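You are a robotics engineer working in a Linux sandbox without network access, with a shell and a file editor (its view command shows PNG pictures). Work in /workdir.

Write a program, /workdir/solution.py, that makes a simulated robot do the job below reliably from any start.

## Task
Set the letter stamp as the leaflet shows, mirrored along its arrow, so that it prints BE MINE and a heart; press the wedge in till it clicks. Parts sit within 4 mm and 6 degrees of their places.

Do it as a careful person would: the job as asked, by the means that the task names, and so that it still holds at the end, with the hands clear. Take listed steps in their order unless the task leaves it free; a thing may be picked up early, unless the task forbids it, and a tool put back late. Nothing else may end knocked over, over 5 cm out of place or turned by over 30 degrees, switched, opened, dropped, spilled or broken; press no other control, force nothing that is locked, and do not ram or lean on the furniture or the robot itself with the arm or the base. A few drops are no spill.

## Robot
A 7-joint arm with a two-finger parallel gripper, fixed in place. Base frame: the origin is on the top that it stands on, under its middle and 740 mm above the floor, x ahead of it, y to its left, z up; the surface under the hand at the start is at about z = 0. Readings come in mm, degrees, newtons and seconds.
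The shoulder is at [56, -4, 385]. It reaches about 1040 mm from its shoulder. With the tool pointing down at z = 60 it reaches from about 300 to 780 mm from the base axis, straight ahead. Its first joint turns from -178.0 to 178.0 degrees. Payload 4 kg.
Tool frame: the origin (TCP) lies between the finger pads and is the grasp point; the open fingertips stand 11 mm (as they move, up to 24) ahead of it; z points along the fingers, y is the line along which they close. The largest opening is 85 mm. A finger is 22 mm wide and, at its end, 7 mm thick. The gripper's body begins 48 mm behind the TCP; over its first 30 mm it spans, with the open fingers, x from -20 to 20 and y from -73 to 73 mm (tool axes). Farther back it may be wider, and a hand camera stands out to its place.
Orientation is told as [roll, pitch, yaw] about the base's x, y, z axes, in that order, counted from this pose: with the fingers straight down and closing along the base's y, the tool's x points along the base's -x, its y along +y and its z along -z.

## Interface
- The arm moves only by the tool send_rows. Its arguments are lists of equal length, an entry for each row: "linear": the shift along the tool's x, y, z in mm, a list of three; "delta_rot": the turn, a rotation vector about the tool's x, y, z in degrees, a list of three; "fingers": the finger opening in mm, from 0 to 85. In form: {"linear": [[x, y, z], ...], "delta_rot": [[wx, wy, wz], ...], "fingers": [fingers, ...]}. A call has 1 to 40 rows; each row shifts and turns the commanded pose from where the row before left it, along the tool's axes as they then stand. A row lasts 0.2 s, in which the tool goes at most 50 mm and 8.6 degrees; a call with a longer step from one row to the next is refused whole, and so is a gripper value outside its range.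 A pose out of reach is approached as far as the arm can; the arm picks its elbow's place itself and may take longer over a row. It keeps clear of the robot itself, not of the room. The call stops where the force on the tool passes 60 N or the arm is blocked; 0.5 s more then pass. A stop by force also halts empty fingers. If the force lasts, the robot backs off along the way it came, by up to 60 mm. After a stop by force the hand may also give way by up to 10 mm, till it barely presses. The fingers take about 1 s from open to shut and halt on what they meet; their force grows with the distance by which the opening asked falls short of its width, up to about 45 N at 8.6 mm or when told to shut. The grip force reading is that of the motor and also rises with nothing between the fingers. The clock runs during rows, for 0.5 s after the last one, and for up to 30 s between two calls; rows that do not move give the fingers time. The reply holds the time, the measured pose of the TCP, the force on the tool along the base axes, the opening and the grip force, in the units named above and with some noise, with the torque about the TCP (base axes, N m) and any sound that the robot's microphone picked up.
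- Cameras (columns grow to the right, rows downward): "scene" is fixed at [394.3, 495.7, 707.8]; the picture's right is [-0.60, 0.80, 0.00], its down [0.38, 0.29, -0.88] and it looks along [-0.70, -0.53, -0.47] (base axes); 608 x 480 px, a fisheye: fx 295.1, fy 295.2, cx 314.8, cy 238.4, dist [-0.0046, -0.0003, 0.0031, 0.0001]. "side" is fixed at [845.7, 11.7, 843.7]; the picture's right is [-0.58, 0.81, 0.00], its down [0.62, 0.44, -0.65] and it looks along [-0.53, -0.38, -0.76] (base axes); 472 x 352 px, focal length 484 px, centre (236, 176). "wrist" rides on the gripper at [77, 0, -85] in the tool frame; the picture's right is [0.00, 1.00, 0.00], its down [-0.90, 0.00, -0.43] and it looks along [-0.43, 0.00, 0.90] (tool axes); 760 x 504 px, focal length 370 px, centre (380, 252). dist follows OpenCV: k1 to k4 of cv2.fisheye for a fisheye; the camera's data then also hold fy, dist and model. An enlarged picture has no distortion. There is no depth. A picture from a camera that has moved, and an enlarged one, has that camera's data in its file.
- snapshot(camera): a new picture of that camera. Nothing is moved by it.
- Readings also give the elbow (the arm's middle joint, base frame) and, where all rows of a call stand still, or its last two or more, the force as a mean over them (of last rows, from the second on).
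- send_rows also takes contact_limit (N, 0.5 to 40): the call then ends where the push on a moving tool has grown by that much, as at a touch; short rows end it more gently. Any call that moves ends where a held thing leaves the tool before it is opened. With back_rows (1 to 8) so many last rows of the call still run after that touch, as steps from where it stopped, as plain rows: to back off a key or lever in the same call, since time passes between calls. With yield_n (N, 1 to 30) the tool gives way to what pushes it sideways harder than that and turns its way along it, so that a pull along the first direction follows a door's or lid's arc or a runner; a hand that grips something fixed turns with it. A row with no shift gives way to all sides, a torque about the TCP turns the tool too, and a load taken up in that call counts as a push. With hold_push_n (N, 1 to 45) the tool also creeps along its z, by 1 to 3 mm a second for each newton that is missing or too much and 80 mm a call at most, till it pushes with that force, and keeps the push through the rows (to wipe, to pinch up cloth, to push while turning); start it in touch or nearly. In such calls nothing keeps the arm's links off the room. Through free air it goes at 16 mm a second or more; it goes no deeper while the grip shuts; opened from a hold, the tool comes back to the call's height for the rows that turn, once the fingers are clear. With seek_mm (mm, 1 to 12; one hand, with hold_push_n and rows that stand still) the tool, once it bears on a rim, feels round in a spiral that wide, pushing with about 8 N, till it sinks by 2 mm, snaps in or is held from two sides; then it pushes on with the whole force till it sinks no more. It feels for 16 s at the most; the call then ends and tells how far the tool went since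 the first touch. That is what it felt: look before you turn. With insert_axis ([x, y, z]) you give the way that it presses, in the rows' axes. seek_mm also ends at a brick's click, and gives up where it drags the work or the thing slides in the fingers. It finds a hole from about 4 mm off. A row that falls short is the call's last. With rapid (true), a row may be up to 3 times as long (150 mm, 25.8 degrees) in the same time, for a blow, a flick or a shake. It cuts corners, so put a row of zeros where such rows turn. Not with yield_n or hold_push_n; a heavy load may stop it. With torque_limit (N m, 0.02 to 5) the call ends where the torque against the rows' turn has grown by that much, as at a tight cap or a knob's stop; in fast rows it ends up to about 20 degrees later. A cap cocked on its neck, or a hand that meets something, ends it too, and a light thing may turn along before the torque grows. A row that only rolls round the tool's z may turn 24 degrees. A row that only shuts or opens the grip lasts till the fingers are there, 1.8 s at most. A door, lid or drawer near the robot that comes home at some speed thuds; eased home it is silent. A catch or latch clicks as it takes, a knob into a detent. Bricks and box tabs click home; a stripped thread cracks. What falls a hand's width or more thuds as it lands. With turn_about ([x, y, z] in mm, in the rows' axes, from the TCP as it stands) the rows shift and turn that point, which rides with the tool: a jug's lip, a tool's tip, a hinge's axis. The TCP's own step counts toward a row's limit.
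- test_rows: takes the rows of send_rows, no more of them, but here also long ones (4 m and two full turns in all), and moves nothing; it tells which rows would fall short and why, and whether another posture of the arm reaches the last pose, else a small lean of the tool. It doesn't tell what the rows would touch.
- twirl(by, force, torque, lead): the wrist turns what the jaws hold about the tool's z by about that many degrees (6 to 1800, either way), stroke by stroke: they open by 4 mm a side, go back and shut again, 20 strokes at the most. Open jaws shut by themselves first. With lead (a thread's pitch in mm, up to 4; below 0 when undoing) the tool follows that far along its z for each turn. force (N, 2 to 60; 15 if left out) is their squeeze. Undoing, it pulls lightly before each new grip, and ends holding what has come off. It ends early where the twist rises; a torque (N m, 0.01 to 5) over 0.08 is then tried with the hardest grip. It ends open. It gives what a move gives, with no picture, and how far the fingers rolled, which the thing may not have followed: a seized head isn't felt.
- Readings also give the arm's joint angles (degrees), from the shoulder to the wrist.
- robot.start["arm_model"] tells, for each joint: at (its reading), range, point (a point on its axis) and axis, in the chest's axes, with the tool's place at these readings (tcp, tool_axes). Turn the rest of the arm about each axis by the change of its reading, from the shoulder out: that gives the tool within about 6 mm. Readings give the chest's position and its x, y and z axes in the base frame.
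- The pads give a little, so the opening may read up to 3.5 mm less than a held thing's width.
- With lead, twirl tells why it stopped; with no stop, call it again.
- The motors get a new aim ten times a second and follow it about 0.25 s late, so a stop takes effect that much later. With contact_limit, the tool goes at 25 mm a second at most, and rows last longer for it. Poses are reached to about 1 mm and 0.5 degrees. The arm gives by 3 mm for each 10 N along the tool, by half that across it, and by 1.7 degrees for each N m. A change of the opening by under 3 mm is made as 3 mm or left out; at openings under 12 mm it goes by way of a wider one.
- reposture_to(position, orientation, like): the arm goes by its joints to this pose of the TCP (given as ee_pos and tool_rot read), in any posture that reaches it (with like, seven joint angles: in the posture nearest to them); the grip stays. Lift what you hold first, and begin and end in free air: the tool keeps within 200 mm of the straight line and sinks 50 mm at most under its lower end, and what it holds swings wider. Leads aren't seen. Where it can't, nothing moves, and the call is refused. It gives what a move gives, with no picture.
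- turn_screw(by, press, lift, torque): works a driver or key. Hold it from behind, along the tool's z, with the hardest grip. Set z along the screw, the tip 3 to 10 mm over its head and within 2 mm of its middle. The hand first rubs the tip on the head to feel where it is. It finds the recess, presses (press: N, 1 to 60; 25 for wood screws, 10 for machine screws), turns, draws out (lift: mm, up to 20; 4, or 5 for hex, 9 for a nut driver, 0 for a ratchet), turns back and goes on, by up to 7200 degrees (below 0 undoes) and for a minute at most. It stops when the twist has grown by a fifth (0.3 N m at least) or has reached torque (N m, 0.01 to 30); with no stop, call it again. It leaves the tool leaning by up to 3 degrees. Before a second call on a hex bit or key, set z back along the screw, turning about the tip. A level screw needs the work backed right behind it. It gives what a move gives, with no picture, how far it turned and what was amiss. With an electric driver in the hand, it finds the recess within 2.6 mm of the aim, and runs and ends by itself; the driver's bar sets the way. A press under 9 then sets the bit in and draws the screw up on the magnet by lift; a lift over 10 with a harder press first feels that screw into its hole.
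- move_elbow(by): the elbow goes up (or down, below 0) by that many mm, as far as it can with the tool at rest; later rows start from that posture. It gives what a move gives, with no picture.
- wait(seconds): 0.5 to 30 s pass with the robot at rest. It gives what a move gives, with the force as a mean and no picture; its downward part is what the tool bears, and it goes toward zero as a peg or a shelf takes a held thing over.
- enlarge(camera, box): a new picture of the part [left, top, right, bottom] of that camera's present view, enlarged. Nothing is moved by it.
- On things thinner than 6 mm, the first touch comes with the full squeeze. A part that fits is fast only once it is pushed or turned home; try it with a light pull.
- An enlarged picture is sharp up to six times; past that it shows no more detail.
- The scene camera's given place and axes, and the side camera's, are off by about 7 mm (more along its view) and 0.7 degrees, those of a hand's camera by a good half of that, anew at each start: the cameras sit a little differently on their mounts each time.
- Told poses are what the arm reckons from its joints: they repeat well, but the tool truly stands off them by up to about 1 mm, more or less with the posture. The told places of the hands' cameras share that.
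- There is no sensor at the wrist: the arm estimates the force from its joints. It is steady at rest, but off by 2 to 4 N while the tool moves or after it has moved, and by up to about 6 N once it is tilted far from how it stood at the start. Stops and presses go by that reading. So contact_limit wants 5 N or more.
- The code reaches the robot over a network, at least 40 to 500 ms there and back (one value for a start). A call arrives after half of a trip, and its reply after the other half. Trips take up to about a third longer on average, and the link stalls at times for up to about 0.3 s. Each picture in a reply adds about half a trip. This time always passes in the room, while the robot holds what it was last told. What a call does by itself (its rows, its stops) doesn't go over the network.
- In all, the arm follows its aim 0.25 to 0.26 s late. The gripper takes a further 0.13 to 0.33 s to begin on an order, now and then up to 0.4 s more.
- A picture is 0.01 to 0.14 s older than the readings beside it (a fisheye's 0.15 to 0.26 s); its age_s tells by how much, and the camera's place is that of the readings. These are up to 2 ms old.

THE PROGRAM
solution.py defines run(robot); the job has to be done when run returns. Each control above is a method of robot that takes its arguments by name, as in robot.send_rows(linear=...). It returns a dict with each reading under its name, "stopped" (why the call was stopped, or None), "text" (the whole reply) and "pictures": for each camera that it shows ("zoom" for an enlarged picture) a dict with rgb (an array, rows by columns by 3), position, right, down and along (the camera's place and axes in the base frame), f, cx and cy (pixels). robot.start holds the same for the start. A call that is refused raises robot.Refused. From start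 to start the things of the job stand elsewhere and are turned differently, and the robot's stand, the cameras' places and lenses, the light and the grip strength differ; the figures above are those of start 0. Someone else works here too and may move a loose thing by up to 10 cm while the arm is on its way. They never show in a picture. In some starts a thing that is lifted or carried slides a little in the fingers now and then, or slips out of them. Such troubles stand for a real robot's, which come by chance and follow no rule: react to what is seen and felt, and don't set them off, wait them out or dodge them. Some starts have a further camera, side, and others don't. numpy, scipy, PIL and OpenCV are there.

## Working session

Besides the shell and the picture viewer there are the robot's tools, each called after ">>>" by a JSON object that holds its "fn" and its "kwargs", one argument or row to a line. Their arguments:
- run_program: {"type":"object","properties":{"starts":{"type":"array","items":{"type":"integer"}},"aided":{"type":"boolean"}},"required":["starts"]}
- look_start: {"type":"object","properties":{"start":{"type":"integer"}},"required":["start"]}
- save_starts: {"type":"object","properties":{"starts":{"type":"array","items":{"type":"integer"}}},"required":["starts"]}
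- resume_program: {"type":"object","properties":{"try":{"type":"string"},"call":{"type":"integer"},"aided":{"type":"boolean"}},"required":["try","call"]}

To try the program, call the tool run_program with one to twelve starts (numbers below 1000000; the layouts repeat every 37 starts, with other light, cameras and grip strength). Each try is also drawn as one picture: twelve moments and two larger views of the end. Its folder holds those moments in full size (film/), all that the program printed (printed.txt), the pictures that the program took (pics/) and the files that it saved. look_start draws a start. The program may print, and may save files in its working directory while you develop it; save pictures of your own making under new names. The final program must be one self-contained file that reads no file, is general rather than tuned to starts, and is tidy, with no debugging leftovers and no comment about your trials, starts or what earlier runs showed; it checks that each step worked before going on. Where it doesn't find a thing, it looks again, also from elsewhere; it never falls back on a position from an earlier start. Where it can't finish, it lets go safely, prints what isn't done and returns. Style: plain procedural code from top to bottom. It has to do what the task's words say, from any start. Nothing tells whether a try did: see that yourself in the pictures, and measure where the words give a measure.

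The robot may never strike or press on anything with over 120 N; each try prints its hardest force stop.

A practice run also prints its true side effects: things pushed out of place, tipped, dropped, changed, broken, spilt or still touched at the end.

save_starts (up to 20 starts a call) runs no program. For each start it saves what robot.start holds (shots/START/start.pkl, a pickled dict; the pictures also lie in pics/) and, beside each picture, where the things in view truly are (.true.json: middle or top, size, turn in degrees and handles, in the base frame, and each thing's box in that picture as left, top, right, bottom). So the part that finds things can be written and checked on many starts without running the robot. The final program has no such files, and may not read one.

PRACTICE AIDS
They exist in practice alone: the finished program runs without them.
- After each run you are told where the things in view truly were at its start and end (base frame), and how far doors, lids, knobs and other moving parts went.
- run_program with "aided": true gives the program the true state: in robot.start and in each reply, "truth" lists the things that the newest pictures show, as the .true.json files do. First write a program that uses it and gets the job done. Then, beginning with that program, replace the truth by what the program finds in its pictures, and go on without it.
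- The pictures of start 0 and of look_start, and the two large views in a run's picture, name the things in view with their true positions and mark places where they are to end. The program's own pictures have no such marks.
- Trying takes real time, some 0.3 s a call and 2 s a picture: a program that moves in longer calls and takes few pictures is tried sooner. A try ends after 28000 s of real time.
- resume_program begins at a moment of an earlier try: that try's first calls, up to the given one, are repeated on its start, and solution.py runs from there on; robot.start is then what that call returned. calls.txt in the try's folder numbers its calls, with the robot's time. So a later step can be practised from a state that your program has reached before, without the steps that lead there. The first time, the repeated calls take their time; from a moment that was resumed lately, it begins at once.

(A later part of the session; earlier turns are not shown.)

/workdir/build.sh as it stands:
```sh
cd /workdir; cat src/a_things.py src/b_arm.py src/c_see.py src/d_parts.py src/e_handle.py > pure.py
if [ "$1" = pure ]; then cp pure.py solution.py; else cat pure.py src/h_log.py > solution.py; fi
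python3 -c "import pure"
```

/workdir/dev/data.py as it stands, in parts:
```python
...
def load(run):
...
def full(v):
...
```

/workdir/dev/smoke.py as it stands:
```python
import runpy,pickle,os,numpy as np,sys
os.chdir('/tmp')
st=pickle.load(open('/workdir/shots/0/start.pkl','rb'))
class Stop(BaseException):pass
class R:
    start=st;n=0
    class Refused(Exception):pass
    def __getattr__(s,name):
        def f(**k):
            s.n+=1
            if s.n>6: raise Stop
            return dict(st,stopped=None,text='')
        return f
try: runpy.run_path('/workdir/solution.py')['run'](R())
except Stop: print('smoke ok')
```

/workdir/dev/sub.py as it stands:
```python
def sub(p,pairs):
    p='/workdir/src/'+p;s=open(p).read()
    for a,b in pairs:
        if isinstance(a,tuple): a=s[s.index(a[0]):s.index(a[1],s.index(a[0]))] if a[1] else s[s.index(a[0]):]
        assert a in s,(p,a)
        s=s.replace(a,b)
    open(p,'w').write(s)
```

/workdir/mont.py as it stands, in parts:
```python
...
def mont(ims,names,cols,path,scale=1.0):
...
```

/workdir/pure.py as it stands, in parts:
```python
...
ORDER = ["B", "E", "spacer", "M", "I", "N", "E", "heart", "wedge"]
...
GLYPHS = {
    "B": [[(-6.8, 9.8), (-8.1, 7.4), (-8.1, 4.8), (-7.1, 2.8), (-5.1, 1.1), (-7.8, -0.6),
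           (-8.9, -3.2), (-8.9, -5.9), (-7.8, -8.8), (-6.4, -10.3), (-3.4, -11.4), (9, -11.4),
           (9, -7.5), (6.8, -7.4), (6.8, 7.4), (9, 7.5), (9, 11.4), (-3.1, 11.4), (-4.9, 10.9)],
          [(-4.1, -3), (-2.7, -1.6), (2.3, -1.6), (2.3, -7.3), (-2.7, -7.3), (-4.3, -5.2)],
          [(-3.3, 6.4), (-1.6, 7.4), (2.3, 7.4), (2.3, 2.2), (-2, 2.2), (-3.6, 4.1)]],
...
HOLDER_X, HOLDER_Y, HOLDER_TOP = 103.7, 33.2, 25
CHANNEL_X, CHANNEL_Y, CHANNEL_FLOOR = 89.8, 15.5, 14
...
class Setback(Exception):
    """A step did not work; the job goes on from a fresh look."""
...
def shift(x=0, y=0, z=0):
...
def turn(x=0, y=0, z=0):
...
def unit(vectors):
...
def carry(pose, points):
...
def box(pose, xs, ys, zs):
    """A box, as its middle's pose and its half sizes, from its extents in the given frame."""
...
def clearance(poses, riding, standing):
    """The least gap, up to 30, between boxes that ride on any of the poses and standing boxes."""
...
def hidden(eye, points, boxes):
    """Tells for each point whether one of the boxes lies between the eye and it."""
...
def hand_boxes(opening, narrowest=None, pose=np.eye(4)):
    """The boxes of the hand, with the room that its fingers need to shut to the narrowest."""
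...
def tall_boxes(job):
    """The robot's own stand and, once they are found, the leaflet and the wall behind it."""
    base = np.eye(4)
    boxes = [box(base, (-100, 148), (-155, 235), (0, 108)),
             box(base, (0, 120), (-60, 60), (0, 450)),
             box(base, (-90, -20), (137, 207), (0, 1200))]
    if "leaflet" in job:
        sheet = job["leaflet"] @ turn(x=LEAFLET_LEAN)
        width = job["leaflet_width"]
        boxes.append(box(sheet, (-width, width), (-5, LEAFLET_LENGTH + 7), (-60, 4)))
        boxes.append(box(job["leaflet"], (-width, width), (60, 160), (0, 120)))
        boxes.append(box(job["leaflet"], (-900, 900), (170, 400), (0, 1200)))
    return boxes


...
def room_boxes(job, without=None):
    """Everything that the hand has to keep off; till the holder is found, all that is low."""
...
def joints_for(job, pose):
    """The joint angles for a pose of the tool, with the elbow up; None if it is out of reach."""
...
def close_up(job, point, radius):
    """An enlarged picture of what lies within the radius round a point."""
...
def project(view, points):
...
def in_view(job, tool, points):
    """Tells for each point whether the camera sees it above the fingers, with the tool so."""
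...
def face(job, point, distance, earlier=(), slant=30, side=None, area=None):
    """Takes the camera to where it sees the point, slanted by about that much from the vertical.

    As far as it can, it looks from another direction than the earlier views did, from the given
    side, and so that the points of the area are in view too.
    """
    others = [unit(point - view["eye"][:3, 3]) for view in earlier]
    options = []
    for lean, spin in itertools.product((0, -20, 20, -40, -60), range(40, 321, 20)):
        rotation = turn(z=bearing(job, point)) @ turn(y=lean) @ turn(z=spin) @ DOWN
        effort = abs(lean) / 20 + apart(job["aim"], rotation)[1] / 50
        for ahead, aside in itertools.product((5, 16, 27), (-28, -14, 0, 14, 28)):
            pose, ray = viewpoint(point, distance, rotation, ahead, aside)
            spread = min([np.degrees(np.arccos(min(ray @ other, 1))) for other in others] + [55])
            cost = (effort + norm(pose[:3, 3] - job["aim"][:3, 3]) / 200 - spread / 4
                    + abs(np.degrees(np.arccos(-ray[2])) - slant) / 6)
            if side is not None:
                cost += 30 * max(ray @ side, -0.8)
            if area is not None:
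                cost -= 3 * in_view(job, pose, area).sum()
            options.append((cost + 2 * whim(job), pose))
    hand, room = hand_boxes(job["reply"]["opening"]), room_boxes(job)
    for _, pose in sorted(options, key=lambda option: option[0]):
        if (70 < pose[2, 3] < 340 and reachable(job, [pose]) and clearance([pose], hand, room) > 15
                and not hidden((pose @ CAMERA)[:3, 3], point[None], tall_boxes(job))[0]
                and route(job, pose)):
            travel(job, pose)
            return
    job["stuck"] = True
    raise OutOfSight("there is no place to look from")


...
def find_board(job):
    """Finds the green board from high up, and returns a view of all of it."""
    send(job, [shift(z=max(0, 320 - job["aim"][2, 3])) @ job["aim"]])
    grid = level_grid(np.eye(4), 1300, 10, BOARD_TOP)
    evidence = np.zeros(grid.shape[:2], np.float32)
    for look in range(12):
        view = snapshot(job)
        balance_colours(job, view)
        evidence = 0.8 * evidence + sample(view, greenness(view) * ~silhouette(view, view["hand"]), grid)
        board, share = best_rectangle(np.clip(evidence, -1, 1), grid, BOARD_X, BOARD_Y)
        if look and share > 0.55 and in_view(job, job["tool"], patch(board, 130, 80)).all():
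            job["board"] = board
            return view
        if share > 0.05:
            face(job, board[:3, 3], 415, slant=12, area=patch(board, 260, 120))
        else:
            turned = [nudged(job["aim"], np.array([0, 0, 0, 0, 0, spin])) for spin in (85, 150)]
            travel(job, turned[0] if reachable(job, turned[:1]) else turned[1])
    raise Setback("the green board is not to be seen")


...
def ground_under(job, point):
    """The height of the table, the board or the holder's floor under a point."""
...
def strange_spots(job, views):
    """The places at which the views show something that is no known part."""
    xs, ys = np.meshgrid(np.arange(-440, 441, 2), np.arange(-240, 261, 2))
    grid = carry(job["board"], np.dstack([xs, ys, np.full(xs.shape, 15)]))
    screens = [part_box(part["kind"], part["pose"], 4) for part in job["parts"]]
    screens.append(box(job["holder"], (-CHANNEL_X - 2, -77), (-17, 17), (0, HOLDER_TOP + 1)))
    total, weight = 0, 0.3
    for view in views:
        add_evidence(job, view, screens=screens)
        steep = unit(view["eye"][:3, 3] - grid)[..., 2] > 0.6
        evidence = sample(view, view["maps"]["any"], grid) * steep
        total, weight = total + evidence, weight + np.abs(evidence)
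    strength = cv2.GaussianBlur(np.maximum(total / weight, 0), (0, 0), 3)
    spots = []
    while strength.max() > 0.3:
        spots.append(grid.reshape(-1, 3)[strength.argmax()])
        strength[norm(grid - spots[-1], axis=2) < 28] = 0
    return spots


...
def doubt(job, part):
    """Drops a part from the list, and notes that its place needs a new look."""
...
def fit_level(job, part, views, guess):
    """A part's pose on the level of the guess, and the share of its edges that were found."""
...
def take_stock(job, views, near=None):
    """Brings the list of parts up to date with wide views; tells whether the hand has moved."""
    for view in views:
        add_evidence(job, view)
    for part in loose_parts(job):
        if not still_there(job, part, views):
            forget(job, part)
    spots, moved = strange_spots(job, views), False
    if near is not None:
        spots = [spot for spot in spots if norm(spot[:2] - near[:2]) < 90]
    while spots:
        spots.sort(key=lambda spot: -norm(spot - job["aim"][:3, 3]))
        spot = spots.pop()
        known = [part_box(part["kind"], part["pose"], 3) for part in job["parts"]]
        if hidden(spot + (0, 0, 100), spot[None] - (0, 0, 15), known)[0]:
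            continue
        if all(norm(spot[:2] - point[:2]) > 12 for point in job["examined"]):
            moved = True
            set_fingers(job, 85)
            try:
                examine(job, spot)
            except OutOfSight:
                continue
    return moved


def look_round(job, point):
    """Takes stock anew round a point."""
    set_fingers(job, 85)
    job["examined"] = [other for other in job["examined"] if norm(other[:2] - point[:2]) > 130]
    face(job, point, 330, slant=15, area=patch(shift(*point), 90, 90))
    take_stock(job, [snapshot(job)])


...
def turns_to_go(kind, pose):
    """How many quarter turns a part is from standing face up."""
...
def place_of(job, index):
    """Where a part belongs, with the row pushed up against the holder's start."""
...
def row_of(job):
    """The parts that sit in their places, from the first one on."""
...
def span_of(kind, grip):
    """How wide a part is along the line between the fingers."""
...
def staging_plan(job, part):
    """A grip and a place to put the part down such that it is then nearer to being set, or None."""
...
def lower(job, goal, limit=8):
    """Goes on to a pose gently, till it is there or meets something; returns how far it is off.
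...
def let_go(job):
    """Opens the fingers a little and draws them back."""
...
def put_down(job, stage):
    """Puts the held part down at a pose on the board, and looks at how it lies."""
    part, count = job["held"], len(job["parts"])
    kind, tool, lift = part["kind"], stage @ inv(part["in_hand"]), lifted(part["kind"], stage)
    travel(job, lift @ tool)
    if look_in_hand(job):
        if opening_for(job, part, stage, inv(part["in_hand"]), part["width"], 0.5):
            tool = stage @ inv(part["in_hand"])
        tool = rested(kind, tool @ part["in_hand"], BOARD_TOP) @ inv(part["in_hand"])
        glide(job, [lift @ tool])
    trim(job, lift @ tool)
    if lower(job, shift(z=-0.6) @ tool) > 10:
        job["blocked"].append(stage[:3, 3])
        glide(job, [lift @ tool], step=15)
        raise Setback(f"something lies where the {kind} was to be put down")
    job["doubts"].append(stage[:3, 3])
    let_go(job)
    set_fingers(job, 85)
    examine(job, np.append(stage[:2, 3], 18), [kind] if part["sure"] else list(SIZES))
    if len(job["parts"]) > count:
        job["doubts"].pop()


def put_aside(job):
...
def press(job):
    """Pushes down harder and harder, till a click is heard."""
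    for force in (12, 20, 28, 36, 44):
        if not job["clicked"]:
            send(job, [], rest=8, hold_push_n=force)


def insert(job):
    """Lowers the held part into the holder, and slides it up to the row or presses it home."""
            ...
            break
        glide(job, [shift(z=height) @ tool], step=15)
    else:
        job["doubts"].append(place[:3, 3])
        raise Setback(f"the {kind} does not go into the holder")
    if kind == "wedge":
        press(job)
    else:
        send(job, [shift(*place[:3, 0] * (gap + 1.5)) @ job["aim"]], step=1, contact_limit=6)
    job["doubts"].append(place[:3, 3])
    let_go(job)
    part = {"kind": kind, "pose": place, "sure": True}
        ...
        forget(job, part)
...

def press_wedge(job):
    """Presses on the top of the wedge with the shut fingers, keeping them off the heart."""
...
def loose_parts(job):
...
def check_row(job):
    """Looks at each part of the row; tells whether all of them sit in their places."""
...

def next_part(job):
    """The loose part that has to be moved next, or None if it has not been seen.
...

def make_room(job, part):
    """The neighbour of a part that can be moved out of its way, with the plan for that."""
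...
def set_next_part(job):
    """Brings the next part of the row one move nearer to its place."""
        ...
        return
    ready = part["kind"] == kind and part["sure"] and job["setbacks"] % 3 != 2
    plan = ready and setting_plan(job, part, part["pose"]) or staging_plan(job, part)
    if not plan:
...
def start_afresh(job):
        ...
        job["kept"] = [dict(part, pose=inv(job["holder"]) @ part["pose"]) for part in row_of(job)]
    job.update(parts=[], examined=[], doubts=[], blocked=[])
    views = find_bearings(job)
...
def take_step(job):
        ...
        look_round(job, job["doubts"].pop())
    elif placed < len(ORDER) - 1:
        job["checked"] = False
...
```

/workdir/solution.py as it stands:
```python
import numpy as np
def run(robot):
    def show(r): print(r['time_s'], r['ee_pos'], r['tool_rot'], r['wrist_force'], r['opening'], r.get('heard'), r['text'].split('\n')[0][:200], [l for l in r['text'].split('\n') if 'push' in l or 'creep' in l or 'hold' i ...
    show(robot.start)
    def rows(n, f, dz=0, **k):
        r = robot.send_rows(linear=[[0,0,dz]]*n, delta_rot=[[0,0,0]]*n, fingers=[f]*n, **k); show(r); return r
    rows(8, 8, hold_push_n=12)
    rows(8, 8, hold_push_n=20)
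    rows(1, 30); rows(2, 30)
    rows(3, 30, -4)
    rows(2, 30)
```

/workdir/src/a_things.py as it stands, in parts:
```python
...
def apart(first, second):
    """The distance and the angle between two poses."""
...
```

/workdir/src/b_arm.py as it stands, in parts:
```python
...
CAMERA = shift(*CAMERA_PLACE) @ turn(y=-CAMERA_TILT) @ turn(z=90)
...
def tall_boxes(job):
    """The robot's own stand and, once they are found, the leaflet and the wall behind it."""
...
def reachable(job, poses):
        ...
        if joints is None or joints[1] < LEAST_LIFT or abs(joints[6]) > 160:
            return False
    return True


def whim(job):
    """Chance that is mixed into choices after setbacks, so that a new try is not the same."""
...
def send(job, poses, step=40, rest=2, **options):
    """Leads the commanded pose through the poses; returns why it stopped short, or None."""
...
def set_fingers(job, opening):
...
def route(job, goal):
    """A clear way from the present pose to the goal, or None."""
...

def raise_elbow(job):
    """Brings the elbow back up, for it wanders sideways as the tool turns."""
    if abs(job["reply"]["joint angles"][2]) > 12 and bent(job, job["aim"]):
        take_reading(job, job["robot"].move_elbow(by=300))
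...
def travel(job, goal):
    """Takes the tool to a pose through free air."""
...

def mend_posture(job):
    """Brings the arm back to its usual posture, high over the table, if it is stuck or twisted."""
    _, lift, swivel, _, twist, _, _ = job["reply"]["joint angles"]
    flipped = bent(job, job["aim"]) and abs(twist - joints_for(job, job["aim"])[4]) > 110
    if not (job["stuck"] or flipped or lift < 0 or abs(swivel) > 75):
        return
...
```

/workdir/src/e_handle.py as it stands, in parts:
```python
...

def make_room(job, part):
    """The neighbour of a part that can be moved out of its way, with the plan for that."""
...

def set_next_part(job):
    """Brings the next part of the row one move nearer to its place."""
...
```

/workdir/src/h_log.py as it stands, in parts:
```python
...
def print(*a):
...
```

```bash
cd /workdir && python3 - <<'EOF'
import sys;sys.path.insert(0,'dev')
from sub import sub
sub('b_arm.py',[('abs(swivel) > 75','abs(swivel) > 65')])
sub('c_see.py',[
('''    others = [unit(point - view["eye"][:3, 3]) for view in earlier]
''','''    mend_posture(job)
    others = [unit(point - view["eye"][:3, 3]) for view in earlier]
'''),
(('    for _, pose in sorted(options, key=lambda option: option[0]):\n        if (70','    job["stuck"] = True\n    raise OutOf'),
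'''    poses = (pose for _, pose in sorted(options, key=lambda option: option[0])
             if 70 < pose[2, 3] < 340 and reachable(job, [pose])
             and clearance([pose], hand, room) > 15
             and not hidden((pose @ CAMERA)[:3, 3], point[None], tall_boxes(job))[0])
    for pose in itertools.islice(poses, 10):
        if route(job, pose):
            travel(job, pose)
            return
        job["stuck"] = True
'''),
('    job["stuck"] = True\n    raise OutOf','    raise OutOf'),
('''    send(job, [shift(z=max(0, 320 - job["aim"][2, 3])) @ job["aim"]])
''','''    raise_elbow(job)
    send(job, [shift(z=max(0, 320 - job["aim"][2, 3])) @ job["aim"]])
'''),
])
sub('d_parts.py',[
('''    screens.append(box(job["holder"], (-CHANNEL_X - 2, -77), (-17, 17), (0, HOLDER_TOP + 1)))
''','''    screens += [box(job["holder"], (-CHANNEL_X - 2, -77), (9 * side, 17 * side), (0, HOLDER_TOP + 1))
                for side in (-1, 1)]
'''),
('''    job["examined"] = [other for''','''    job["checked"] &= ground_under(job, point) != CHANNEL_FLOOR
    job["examined"] = [other for'''),
])
sub('e_handle.py',[
('''    """Pushes down harder and harder, till a click is heard."""
    for force in (12, 20, 28, 36, 44):
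        if not job["clicked"]:
            send(job, [], rest=8, hold_push_n=force)
''','''    """Pushes down harder and harder till a click is heard, then eases off."""
    for force in (12, 20, 28, 36, 44):
        if not job["clicked"]:
            send(job, [], rest=8, hold_push_n=force)
    send(job, [], rest=12, hold_push_n=4)
'''),
(('        send(job, [shift(*place[:3, 0] * (gap + 1.5))','def press_wedge'),
'''        lower(job, place_of(job, len(row_of(job))) @ shift(1) @ inv(part["in_hand"]), 6)
    part = {"kind": kind, "pose": place, "sure": True}
    job["parts"].append(part)
    job["checked"] &= kind not in ("heart", "wedge")
    let_go(job)
    if not seated(job, part):
        doubt(job, part)
        raise Setback(f"the {kind} does not sit in its place")


def seated(job, part):
    """Tells whether a part is still in the holder, and notes it if it is the wrong way round."""
    point, views = part["pose"][:3, 3], []
    for _ in range(3):
        eye = (job["tool"] @ CAMERA)[:3, 3]
        if views or norm(eye - point) > 220 or not in_view(job, job["tool"], point[None])[0]:
            set_fingers(job, 85)
            face(job, point, 180, views, slant=15)
        views.append(close_up(job, point, 30))
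        right, wrong = (max((fit_level(job, part, views[-1:], part["pose"] @ shift(x) @ turn(z=spin))
                             for x in (0, 1.5, -1.5, 3, -3)), key=lambda fit: fit[1])
                        for spin in (0, 180))
        if right[1] > max(0.52, wrong[1] - 0.04) or wrong[1] > max(0.65, right[1] + 0.12):
            part["pose"] = right[0] if right[1] > wrong[1] - 0.04 else wrong[0]
            return True
    return False


'''),
(('def next_part(','def make_room'),'''def strays(job):
    """The parts that lie in or on the holder and are not in their places."""
    return [part for part in loose_parts(job)
            if ground_under(job, part["pose"][:3, 3]) == CHANNEL_FLOOR]


def next_part(job):
    """The loose part that has to be moved next, or None if it has not been seen.

    A stray part comes first, then the one that the row needs, and failing that one whose letter
    could not be read.
    """
    kind = ORDER[len(row_of(job))]
    if strays(job):
        return min(strays(job),
                   key=lambda part: carry(inv(job["holder"]), part["pose"][:3, 3]) @ (1, 0, -9))
    found = [part for part in loose_parts(job)
             if part["kind"] == kind or kind in GLYPHS and not part["sure"]]
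    return min(found, default=None, key=lambda part: (part["kind"] != kind, not part["sure"],
                                                      turns_to_go(kind, part["pose"]) + whim(job)))


'''),
('''    ready = part["kind"] == kind and part["sure"] and job["setbacks"] % 3 != 2
''','''    job["checked"] &= not strays(job)
    ready = part["kind"] == kind and part["sure"] and (job["setbacks"] < 3 or "staged" in part)
'''),
('''    if len(job["parts"]) > count:
        job["doubts"].pop()
''','''    if len(job["parts"]) > count:
        job["parts"][-1]["staged"] = True
        job["doubts"].pop()
'''),
(('    elif placed < len(ORDER) - 1:','    return False\n\n\ndef withdraw'),'''    elif not job["checked"] and not strays(job):
        job["checked"] = check_row(job)
    elif placed < len(ORDER) or strays(job):
        set_next_part(job)
    elif not job["clicked"]:
        press_wedge(job)
    else:
        return True
'''),
('''    set_fingers(job, 85)
    if not job["clicked"]:
        raise Setback("the wedge did not click")''','''    set_fingers(job, 85)
    job["checked"] = False
    if not job["clicked"]:
        raise Setback("the wedge did not click")'''),
('''    job.update(parts=[], examined=[], doubts=[], blocked=[])''','''    job.update(parts=[], examined=[], doubts=[], blocked=[], checked=False)'''),
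])
EOF
sh build.sh; grep -n "ORDER\[len(row_of" pure.py
```

```text
1599:    kind = ORDER[len(row_of(job))]
1623:    kind, part = ORDER[len(row_of(job))], next_part(job)
```

```bash
cd /workdir && python3 - <<'EOF'
import sys;sys.path.insert(0,'dev')
from sub import sub
sub('e_handle.py',[
('''    elif not job["checked"] and not strays(job):
        job["checked"] = check_row(job)
    elif placed < len(ORDER) or strays(job):
        set_next_part(job)
''','''    elif not job["checked"] and (placed == len(ORDER) or not strays(job)):
        job["checked"] = check_row(job)
    elif placed < len(ORDER) and job["clicked"]:
        for part in strays(job):
            doubt(job, part)
        job["doubts"].append(place_of(job, placed)[:3, 3])
        raise Setback(f"the wedge has clicked, but the {ORDER[placed]} is not seen in its place")
    elif placed < len(ORDER):
        set_next_part(job)
'''),
])
EOF
sh build.sh; python3 dev/why.py runs/019_start3 364 B; python3 - <<'EOF'
import sys;sys.path.insert(0,'dev')
from data import *; from mont import mont
from pure import *
o=load('runs/019_start3');V=o['views']
job=pickle.loads(o['states'][364]);B=[p for p in job['parts'] if p['kind']=='B'][0]
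print(B)
idx=[i for i,v in enumerate(V) if v['f']>400 and (np.abs(project(v,B['pose'][:3,3])-[380,252])<150).all()][:3]
idx+=[i for i,v in enumerate(V) if v['f']<400 and (np.abs(project(v,B['pose'][:3,3])-[380,200])<200).all()][:1]
print(idx)
mont([full(V[i])['rgb'] for i in idx],[(i,V[i]['call']) for i in idx],2,'/tmp/a.png',0.8)
EOF
```

```text
[[  -0.    -1.     0.2 -242.8]
 [   0.     0.2    1.     3.4]
 [  -1.     0.     0.    10.5]
 [   0.     0.     0.     1. ]]
[-256.8  169.1   10.5]
[691.6  -3.4  -0. ]
-134.76859637039354
1.0 (22, 0) 30 [ 0.7 -0.5 -0.5] [  30.   88.    0.   43.   81.   52. -122.] hand 8 room 3
0.6 (10, -9) 30 [ 0.4 -0.3 -0.9] [ 22.  84.   0.  32.  33.  50. -89.] hand 8 room 3
0.6 (10, 9) 30 [ 0.4 -0.3 -0.9] [22. 84.  0. 32. 33. 50. 91.] hand 4 room 3
0.2 (22, 9) 30 [ 0.7 -0.6 -0.5] [  31.   93.    0.   31.   73.   59. -104.] hand 8 room 3
-0.1 (-10, 18) 30 [ 0.3  0.1 -1. ] [ 10.  85.   0.  23.  -5.  55. 106.] hand 4 room 3
-0.8 (0, 18) 24 [ 0.4 -0.1 -0.9] [17. 84.  0. 27. 16. 51. 11.] hand 5 room 7
-1.2 (-10, -18) 30 [ 0.4 -0.1 -0.9] [ 17.  83.   0.  30.  17.  49. -95.] hand 8 room 6
{'kind': 'B', 'pose': array([[ 9.42723669e-19,  8.32379668e-01,  5.54205817e-01,
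         8.65007297e+02],
       [-1.34942938e-18,  5.54205817e-01, -8.32379668e-01,
         1.66615580e+02],
       [-1.00000000e+00,  2.79492511e-17,  3.94606523e-18,
         1.05000000e+01],
       [ 0.00000000e+00,  0.00000000e+00,  0.00000000e+00,
         1.00000000e+00]]), 'sure': np.False_}
[36, 37, 38, 2]
```

View /tmp/a.png

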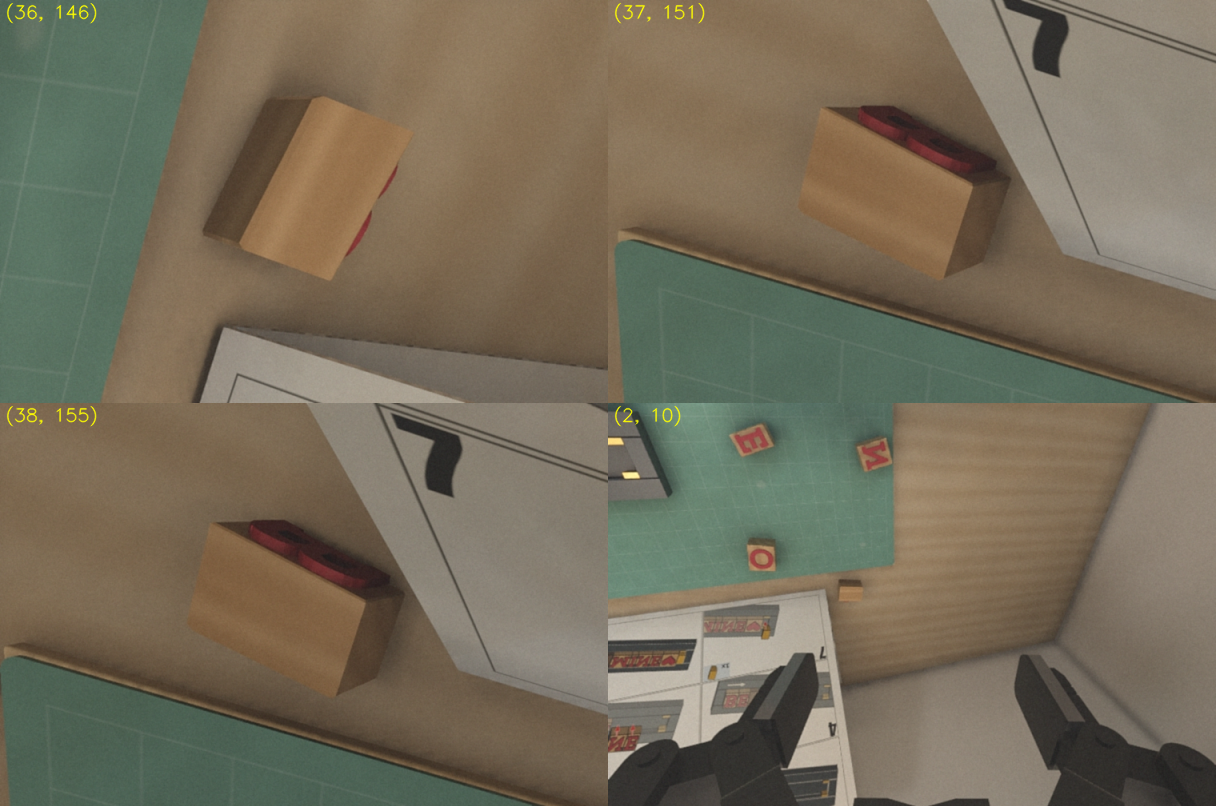

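```bash
cd /workdir && python3 - <<'EOF'
import sys,time;sys.path.insert(0,'dev')
from data import *
from pure import *
np.set_printoptions(precision=1,suppress=True,linewidth=200)
o=pickle.load(open('runs/019_start3/out.pkl','rb'))
job=pickle.loads(o['states'][364]);job['reply']=o['views'][-1]['reply'];job['setbacks']=0;B=[p for p in job['parts'] if p['kind']=='B'][0]
for d in (0,2,4,6,8):
    t=time.time();p=staging_plan(dict(job,leaflet_width=job['leaflet_width']-d),B)
    if p:
        T=B['pose']@p['grip'];room=room_boxes(job,B)
        hb=hand_boxes(p['opening'],p['width']-2)
        print(d,round(time.time()-t,1),p['width'],p['opening'],p['grip'][:3,1].round(2),p['grip'][:3,3],T[:3,2].round(2),turns_to_go('B',p['rest']),joints_for(job,T).round(),[round(clearance([T],[h],room),1) for h in hb], round(span_of('B',p['grip']),1))
    else: print(d,None,time.time()-t)
EOF
```

```text
0 None 11.826635599136353
2 3.5 30 42.58186455791375 [ 0.2 -1.   0.2] [-19.8  -6.9 -18.7] [ 0.6 -0.4 -0.7] 1 [  27.   87.    0.   35.   56.   51. -111.] [np.float64(5.9), np.float64(30.0), np.float64(30.0), np.float64(30.0), np.float64(8.2), np.float64(14.5), np.float64(24.4), np.float64(25.8), np.float64(-0.2), np.float64(2.9), np.float64(12.4), np.float64(19.4)] 36.6
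4 3.5 30 42.58186455791375 [ 0.2 -1.   0.2] [-19.8  -6.9 -18.7] [ 0.6 -0.4 -0.7] 1 [  27.   87.    0.   35.   56.   51. -111.] [np.float64(5.9), np.float64(30.0), np.float64(30.0), np.float64(30.0), np.float64(8.2), np.float64(14.5), np.float64(24.4), np.float64(25.8), np.float64(-0.2), np.float64(2.9), np.float64(12.4), np.float64(19.4)] 36.6
6 3.4 30 42.58186455791375 [ 0.2 -1.   0.2] [-19.8  -6.9 -18.7] [ 0.6 -0.4 -0.7] 1 [  27.   87.    0.   35.   56.   51. -111.] [np.float64(5.9), np.float64(30.0), np.float64(30.0), np.float64(30.0), np.float64(8.2), np.float64(14.5), np.float64(24.4), np.float64(25.8), np.float64(-0.2), np.float64(2.9), np.float64(12.4), np.float64(19.4)] 36.6
8 3.6 30 52.58186455791375 [ 0.2 -1.   0.2] [-22.1  -6.7 -15.7] [ 0.4 -0.3 -0.9] 1 [ 22.  84.   0.  31.  33.  50. -89.] [np.float64(17.3), np.float64(30.0), np.float64(30.0), np.float64(30.0), np.float64(9.0), np.float64(15.2), np.float64(30.0), np.float64(30.0), np.float64(-4.9), np.float64(1.8), np.float64(19.4), np.float64(30.0)] 36.6
```

```bash
cd /workdir && python3 - <<'EOF'
import sys;sys.path.insert(0,'dev')
from sub import sub
sub('e_handle.py',[
(('def make_room(','def set_next_part'),'''def way_at(job, part):
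    """What to move, and by which plan, where a part is hemmed in.

    A neighbour is taken out of the way, or else the fingers go right up to the leaflet's edge.
    """
    for other in loose_parts(job):
        near = other is not part and apart(other["pose"], part["pose"])[0] < 90
        if near and other["kind"] in ORDER and "staged" not in other:
            plan = staging_plan(dict(job, blocked=job["blocked"] + [part["pose"][:3, 3]]), other)
            if plan:
                return other, plan
    plan = staging_plan(dict(job, leaflet_width=job["leaflet_width"] - 5), part)
    if plan:
        return part, plan
    doubt(job, part)
    raise Setback(f"there is no way to take hold of the {part['kind']}")


'''),
('make_room(job, part)','way_at(job, part)'),
])
EOF
sh build.sh; python3 dev/smoke.py 2>&1 | tail -3
```

```text
Setback: the arm fell short of its aim
smoke ok
```

>>> {"fn": "run_program", "kwargs": {
  "starts": [3,36,4,10,32],
  "aided": true
}}

```text
start 3: the program ran to its end; ended at 1094 s after 795 calls; force stops 0; side effects: none; picture: runs/023_start3/film.png
truly, at the start (base frame, mm): letter b block middle [865.0, 166.0, 11.0], turned -56.0 degrees; letter e block middle [431.0, 211.0, 9.0], turned -118.0 degrees; dark spacer block middle [381.0, -151.0, 18.0], turned 133.0 degrees; letter m block middle [605.0, -33.0, 20.0], turned -118.0 degrees; letter i block middle [587.0, 297.0, 20.0], turned 145.0 degrees; letter n block middle [774.0, 312.0, 20.0], turned 149.0 degrees; letter e block middle [686.0, 245.0, 20.0], turned 152.0 degrees; heart block middle [285.0, -50.0, 20.0], turned 142.0 degrees; yellow wedge middle [473.0, 236.0, 6.0], turned 53.0 degrees; stamp holder middle [563.0, 103.0, 17.0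], turned -135.0 degrees; green project board middle [564.0, 105.0, 4.0], turned -135.0 degrees; letter l block middle [324.0, -1.0, 20.0], turned -123.0 degrees; letter o block middle [752.0, 150.0, 20.0], turned -145.0 degrees; letter stamp leaflet middle [760.0, -70.0, 133.0], turned -135.0 degrees
truly, at the end (base frame, mm): letter b block middle [507.0, 47.0, 26.0], turned -135.0 degrees; letter e block middle [590.0, 130.0, 26.0], turned -135.0 degrees; dark spacer block middle [532.0, 72.0, 24.0], turned -135.0 degrees; letter m block middle [548.0, 88.0, 26.0], turned -135.0 degrees; letter i block middle [563.0, 103.0, 26.0], turned -135.0 degrees; letter n block middle [576.0, 115.0, 26.0], turned -135.0 degrees; letter e block middle [521.0, 61.0, 26.0], turned -135.0 degrees; heart block middle [607.0, 147.0, 26.0], turned -135.0 degrees; yellow wedge middle [622.0, 162.0, 25.0], turned 45.0 degrees; stamp holder middle [563.0, 103.0, 17.0], turned -135.0 degrees; green project board middle [564.0, 104.0, 4.0], turned -135.0 degrees; letter o block middle [752.0, 150.0, 20.0], turned -145.0 degrees; letter l block middle [324.0, -2.0, 20.0], turned -123.0 degrees; letter stamp leaflet middle [760.0, -70.0, 133.0], turned -135.0 degrees
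Setback: the wedge slipped out of the fingers
The stamp is set, and its wedge has clicked home.
row 9 cpu 60

start 36: the program ran to its end; ended at 1013 s after 680 calls; force stops 0; side effects: none; picture: runs/023_start36/film.png
truly, at the start (base frame, mm): letter b block middle [462.0, 237.0, 20.0], turned 66.0 degrees; letter e block middle [225.0, 56.0, 12.0], turned -28.0 degrees; dark spacer block middle [257.0, -156.0, 18.0], turned -36.0 degrees; letter m block middle [371.0, -149.0, 20.0], turned 77.0 degrees; letter i block middle [429.0, 171.0, 20.0], turned -153.0 degrees; letter n block middle [721.0, 208.0, 16.0], turned 87.0 degrees; letter e block middle [523.0, -5.0, 20.0], turned 151.0 degrees; heart block middle [286.0, -28.0, 20.0], turned -27.0 degrees; yellow wedge middle [654.0, 249.0, 14.0], turned -11.0 degrees; letter stamp leaflet middle [605.0, -164.0, 133.0], turned -135.0 degrees; letter o block middle [610.0, 80.0, 20.0], turned -145.0 degrees; stamp holder middle [422.0, 33.0, 17.0], turned -135.0 degrees; green project board middle [423.0, 34.0, 4.0], turned -135.0 degrees
truly, at the end (base frame, mm): letter b block middle [366.0, -23.0, 26.0], turned -135.0 degrees; letter e block middle [449.0, 59.0, 26.0], turned -135.0 degrees; dark spacer block middle [391.0, 1.0, 24.0], turned 45.0 degrees; letter m block middle [406.0, 18.0, 26.0], turned -135.0 degrees; letter i block middle [421.0, 32.0, 26.0], turned -135.0 degrees; letter n block middle [434.0, 45.0, 26.0], turned -135.0 degrees; letter e block middle [379.0, -10.0, 26.0], turned -135.0 degrees; heart block middle [465.0, 76.0, 26.0], turned -135.0 degrees; yellow wedge middle [480.0, 91.0, 25.0], turned 45.0 degrees; stamp holder middle [421.0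, 32.0, 17.0], turned -135.0 degrees; green project board middle [423.0, 34.0, 4.0], turned -135.0 degrees; letter o block middle [610.0, 80.0, 20.0], turned -145.0 degrees; letter stamp leaflet middle [605.0, -164.0, 133.0], turned -135.0 degrees; letter l block middle [182.0, -72.0, 20.0], turned -123.0 degrees
Setback: the spacer is no longer where it was
The stamp is set, and its wedge has clicked home.
row 9 cpu 33

start 4: the program ran to its end; ended at 809 s after 620 calls; force stops 0; side effects: none; picture: runs/023_start4/film.png
truly, at the start (base frame, mm): letter b block middle [122.0, 816.0, 17.0], turned -67.0 degrees; letter e block middle [212.0, 466.0, 20.0], turned -84.0 degrees; dark spacer block middle [112.0, 381.0, 7.0], turned 91.0 degrees; letter m block middle [305.0, 433.0, 20.0], turned -143.0 degrees; letter i block middle [154.0, 593.0, 20.0], turned 50.0 degrees; letter n block middle [177.0, 812.0, 20.0], turned -114.0 degrees; letter e block middle [403.0, 440.0, 20.0], turned -33.0 degrees; heart block middle [127.0, 480.0, 18.0], turned -35.0 degrees; yellow wedge middle [203.0, 600.0, 14.0], turned 18.0 degrees; stamp holder middle [275.0, 571.0, 17.0], turned -90.0 degrees; letter l block middle [180.0, 328.0, 20.0], turned -78.0 degrees; green project board middle [275.0, 573.0, 4.0], turned -90.0 degrees; letter stamp leaflet middle [537.0, 573.0, 133.0], turned -90.0 degrees
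truly, at the end (base frame, mm): letter b block middle [275.0, 492.0, 26.0], turned -90.0 degrees; letter e block middle [275.0, 610.0, 26.0], turned -90.0 degrees; dark spacer block middle [275.0, 528.0, 24.0], turned 90.0 degrees; letter m block middle [275.0, 550.0, 26.0], turned -90.0 degrees; letter i block middle [275.0, 571.0, 26.0], turned 90.0 degrees; letter n block middle [275.0, 589.0, 26.0], turned -90.0 degrees; letter e block middle [275.0, 512.0, 26.0], turned -90.0 degrees; heart block middle [275.0, 633.0, 26.0], turned -90.0 degrees; yellow wedge middle [275.0, 655.0, 25.0], turned 90.0 degrees; stamp holder middle [275.0, 571.0, 17.0], turned -90.0 degrees; green project board middle [275.0, 573.0, 4.0], turned -90.0 degrees; letter o block middle [375.0, 738.0, 20.0], turned -100.0 degrees; letter stamp leaflet middle [537.0, 573.0, 133.0], turned -90.0 degrees; letter l block middle [180.0, 328.0, 20.0], turned -78.0 degrees
The stamp is set, and its wedge has clicked home.
row 9 cpu 28

start 10: the program ran to its end; ended at 802 s after 620 calls; force stops 0; side effects: none; picture: runs/023_start10/film.png
truly, at the start (base frame, mm): letter b block middle [235.0, 727.0, 20.0], turned -170.0 degrees; letter e block middle [226.0, 214.0, 20.0], turned 37.0 degrees; dark spacer block middle [207.0, 334.0, 18.0], turned 34.0 degrees; letter m block middle [422.0, 573.0, 20.0], turned -107.0 degrees; letter i block middle [186.0, 651.0, 20.0], turned -176.0 degrees; letter n block middle [446.0, 829.0, 20.0], turned -97.0 degrees; letter e block middle [452.0, 455.0, 20.0], turned -128.0 degrees; heart block middle [450.0, 205.0, 20.0], turned 26.0 degrees; yellow wedge middle [181.0, 718.0, 13.0], turned -166.0 degrees; letter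 stamp leaflet middle [591.0, 487.0, 133.0], turned -89.0 degrees; letter l block middle [230.0, 278.0, 20.0], turned -78.0 degrees
truly, at the end (base frame, mm): letter b block middle [325.0, 442.0, 26.0], turned -90.0 degrees; letter e block middle [325.0, 462.0, 26.0], turned -90.0 degrees; dark spacer block middle [325.0, 478.0, 24.0], turned 90.0 degrees; letter m block middle [325.0, 500.0, 26.0], turned -90.0 degrees; letter i block middle [325.0, 521.0, 26.0], turned -90.0 degrees; letter n block middle [325.0, 539.0, 26.0], turned -90.0 degrees; letter e block middle [325.0, 560.0, 26.0], turned -90.0 degrees; heart block middle [325.0, 583.0, 26.0], turned -90.0 degrees; yellow wedge middle [325.0, 604.0, 25.0], turned -90.0 degrees; stamp holder middle [325.0, 521.0, 17.0], turned -90.0 degrees; green project board middle [325.0, 523.0, 4.0], turned -90.0 degrees; letter o block middle [425.0, 688.0, 20.0], turned -100.0 degrees; letter l block middle [230.0, 278.0, 20.0], turned -78.0 degrees; letter stamp leaflet middle [591.0, 487.0, 133.0], turned -89.0 degrees
The stamp is set, and its wedge has clicked home.
row 9 cpu 29

start 32: the program ran to its end; ended at 871 s after 659 calls; force stops 0; side effects: none; picture: runs/023_start32/film.png
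truly, at the start (base frame, mm): letter b block middle [569.0, 284.0, 20.0], turned 82.0 degrees; letter e block middle [437.0, 73.0, 20.0], turned -132.0 degrees; dark spacer block middle [483.0, -154.0, 18.0], turned 170.0 degrees; letter m block middle [542.0, -65.0, 20.0], turned 117.0 degrees; letter i block middle [650.0, 313.0, 20.0], turned 172.0 degrees; letter n block middle [839.0, 205.0, 20.0], turned -41.0 degrees; letter e block middle [680.0, 236.0, 20.0], turned -95.0 degrees; heart block middle [354.0, -154.0, 17.0], turned -27.0 degrees; yellow wedge middle [827.0, 323.0, 6.0], turned 7.0 degrees; letter l block middle [324.0, -1.0, 20.0], turned -123.0 degrees; stamp holder middle [563.0, 103.0, 17.0], turned -135.0 degrees; letter stamp leaflet middle [821.0, -20.0, 133.0], turned -135.0 degrees; green project board middle [564.0, 105.0, 4.0], turned -135.0 degrees
truly, at the end (base frame, mm): letter b block middle [508.0, 47.0, 26.0], turned -135.0 degrees; letter e block middle [521.0, 61.0, 26.0], turned -135.0 degrees; dark spacer block middle [533.0, 72.0, 24.0], turned -135.0 degrees; letter m block middle [548.0, 89.0, 26.0], turned -135.0 degrees; letter i block middle [563.0, 103.0, 26.0], turned -135.0 degrees; letter n block middle [576.0, 115.0, 26.0], turned -135.0 degrees; letter e block middle [591.0, 130.0, 26.0], turned -135.0 degrees; heart block middle [608.0, 147.0, 26.0], turned -135.0 degrees; yellow wedge middle [622.0, 162.0, 25.0], turned -135.0 degrees; stamp holder middle [563.0, 103.0, 17.0], turned -135.0 degrees; green project board middle [564.0, 105.0, 4.0], turned -135.0 degrees; letter o block middle [752.0, 150.0, 20.0], turned -145.0 degrees; letter l block middle [324.0, -2.0, 20.0], turned -123.0 degrees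; letter stamp leaflet middle [821.0, -20.0, 133.0], turned -135.0 degrees
Setback: the M slipped out of the fingers
Setback: the wedge slipped out of the fingers
The stamp is set, and its wedge has clicked home.
row 9 cpu 34
```

```bash
cd /workdir; python3 dev/sum.py 023 | cut -c1-130; cat > dev/seat.py <<'EOF'
import sys,glob,re
import numpy as np
for d in sorted(glob.glob('runs/%s_*'%sys.argv[1])):
    L=[l for l in open(d+'/log.txt') if 'fit_level' in l]
    G={}
    for l in L:
        m=re.search(r'#(\d+) +fit_level (\w+) \[(.*?)\] y(\S+) t\S+ (\S+)',l)
        G.setdefault((int(m.group(1)),m.group(2)),[]).append((abs(float(m.group(4)))<90,float(m.group(5))))
    out=[]
    for k,v in G.items():
        if len(v)>=10:
            r=max(f for a,f in v[:5]);w=max(f for a,f in v[5:10])
            if r<.62 or (k[1] not in('I','spacer','wedge') and r<w+.04): out.append('%s#%d %.2f/%.2f'%(k[1],k[0],r,w))
        elif max(f for a,f in v)<.6: out.append('refit %s#%d %.2f'%(k[1],k[0],max(f for a,f in v)))
    print(d[5:],out)
EOF
python3 dev/seat.py 023
```

```text
== 023_start10 picks 13 stages 4 exam 15
 324.3 #247   lower 4.0 [0.7, 4.9, 5.4] None
== 023_start3 picks 16 stages 7 exam 18
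 300.1 #191   in hand True [ 5.4  2.2 -2.3] [ 9.3 15.8 -1.8] 0.87 30.4
 308.9 #196   lower 8.2 [1.2, 0.0, -1.0] stopped in row 4: the force on the tool changed by as much as was asked; the commanded po
 375.3 #241   in hand True [ 0.7  0.4 -1.9] [ 0.   5.9 -0. ] 0.86 30.0
 431.1 #282   lower 5.0 [-1.5, 0.0, 1.6] stopped in row 3: the force on the tool changed by as much as was asked; the commanded po
 432.7 #285   in hand True [ 0.1 -0.   3. ] [-0.   0.1  0.1] 0.76 30.0
 793.6 #554   lower 4.4 [0.3, 3.7, 4.6] None
 877.7 #619   lower 11.7 [-1.1, -0.7, -0.8] stopped in row 3: the force on the tool changed by as much as was asked; the commanded
 886.5 #627   lower 11.4 [-1.0, 0.6, -2.1] stopped in row 3: the force on the tool changed by as much as was asked; the commanded 
 895.4 #635   lower 11.5 [-0.9, -0.7, 0.2] stopped in row 3: the force on the tool changed by as much as was asked; the commanded 
 948.9 #685   in hand True [-0.1  0.2 -0.6] [0.  0.1 0. ] 0.18 21.6
 953.9 #689  PRINT Setback: the wedge slipped out of the fingers
== 023_start32 picks 13 stages 3 exam 15
 362.0 #272  PRINT Setback: the M slipped out of the fingers
 438.7 #335   in hand True [0.  0.1 2.1] [ 0.  -1.7  0. ] 0.79 29.9
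 447.6 #341   lower 4.3 [1.6, 1.3, 5.1] None
 486.7 #369   lower 2.7 [-2.9, -1.9, 7.0] None
 540.8 #411   lower 3.2 [-0.4, -1.0, 3.5] None
 637.7 #484   lower 2.6 [-3.2, -2.4, 4.5] None
 647.0 #492   lower 3.8 [-0.5, 0.0, 5.4] None
 715.1 #543  PRINT Setback: the wedge slipped out of the fingers
== 023_start36 picks 14 stages 4 exam 16
 379.1 #238  PRINT Setback: the spacer is no longer where it was
== 023_start4 picks 13 stages 4 exam 15
 276.7 #207   lower 2.9 [-0.6, 2.5, 4.9] None
 498.3 #377   lower 3.4 [-1.5, 2.3, 5.8] None
 550.6 #415    REPOSTURE [  69.   16.  -14.  117. -136.  -29.  110.] [ 70.  17.   1. 110.  -1.  34.   1.]
 664.4 #502   lower 3.1 [-0.5, 1.5, 6.0] None
023_start10 []
023_start3 ['refit B#177 0.47']
023_start32 ['refit heart#462 0.53']
023_start36 ['refit spacer#238 0.15']
023_start4 []
```

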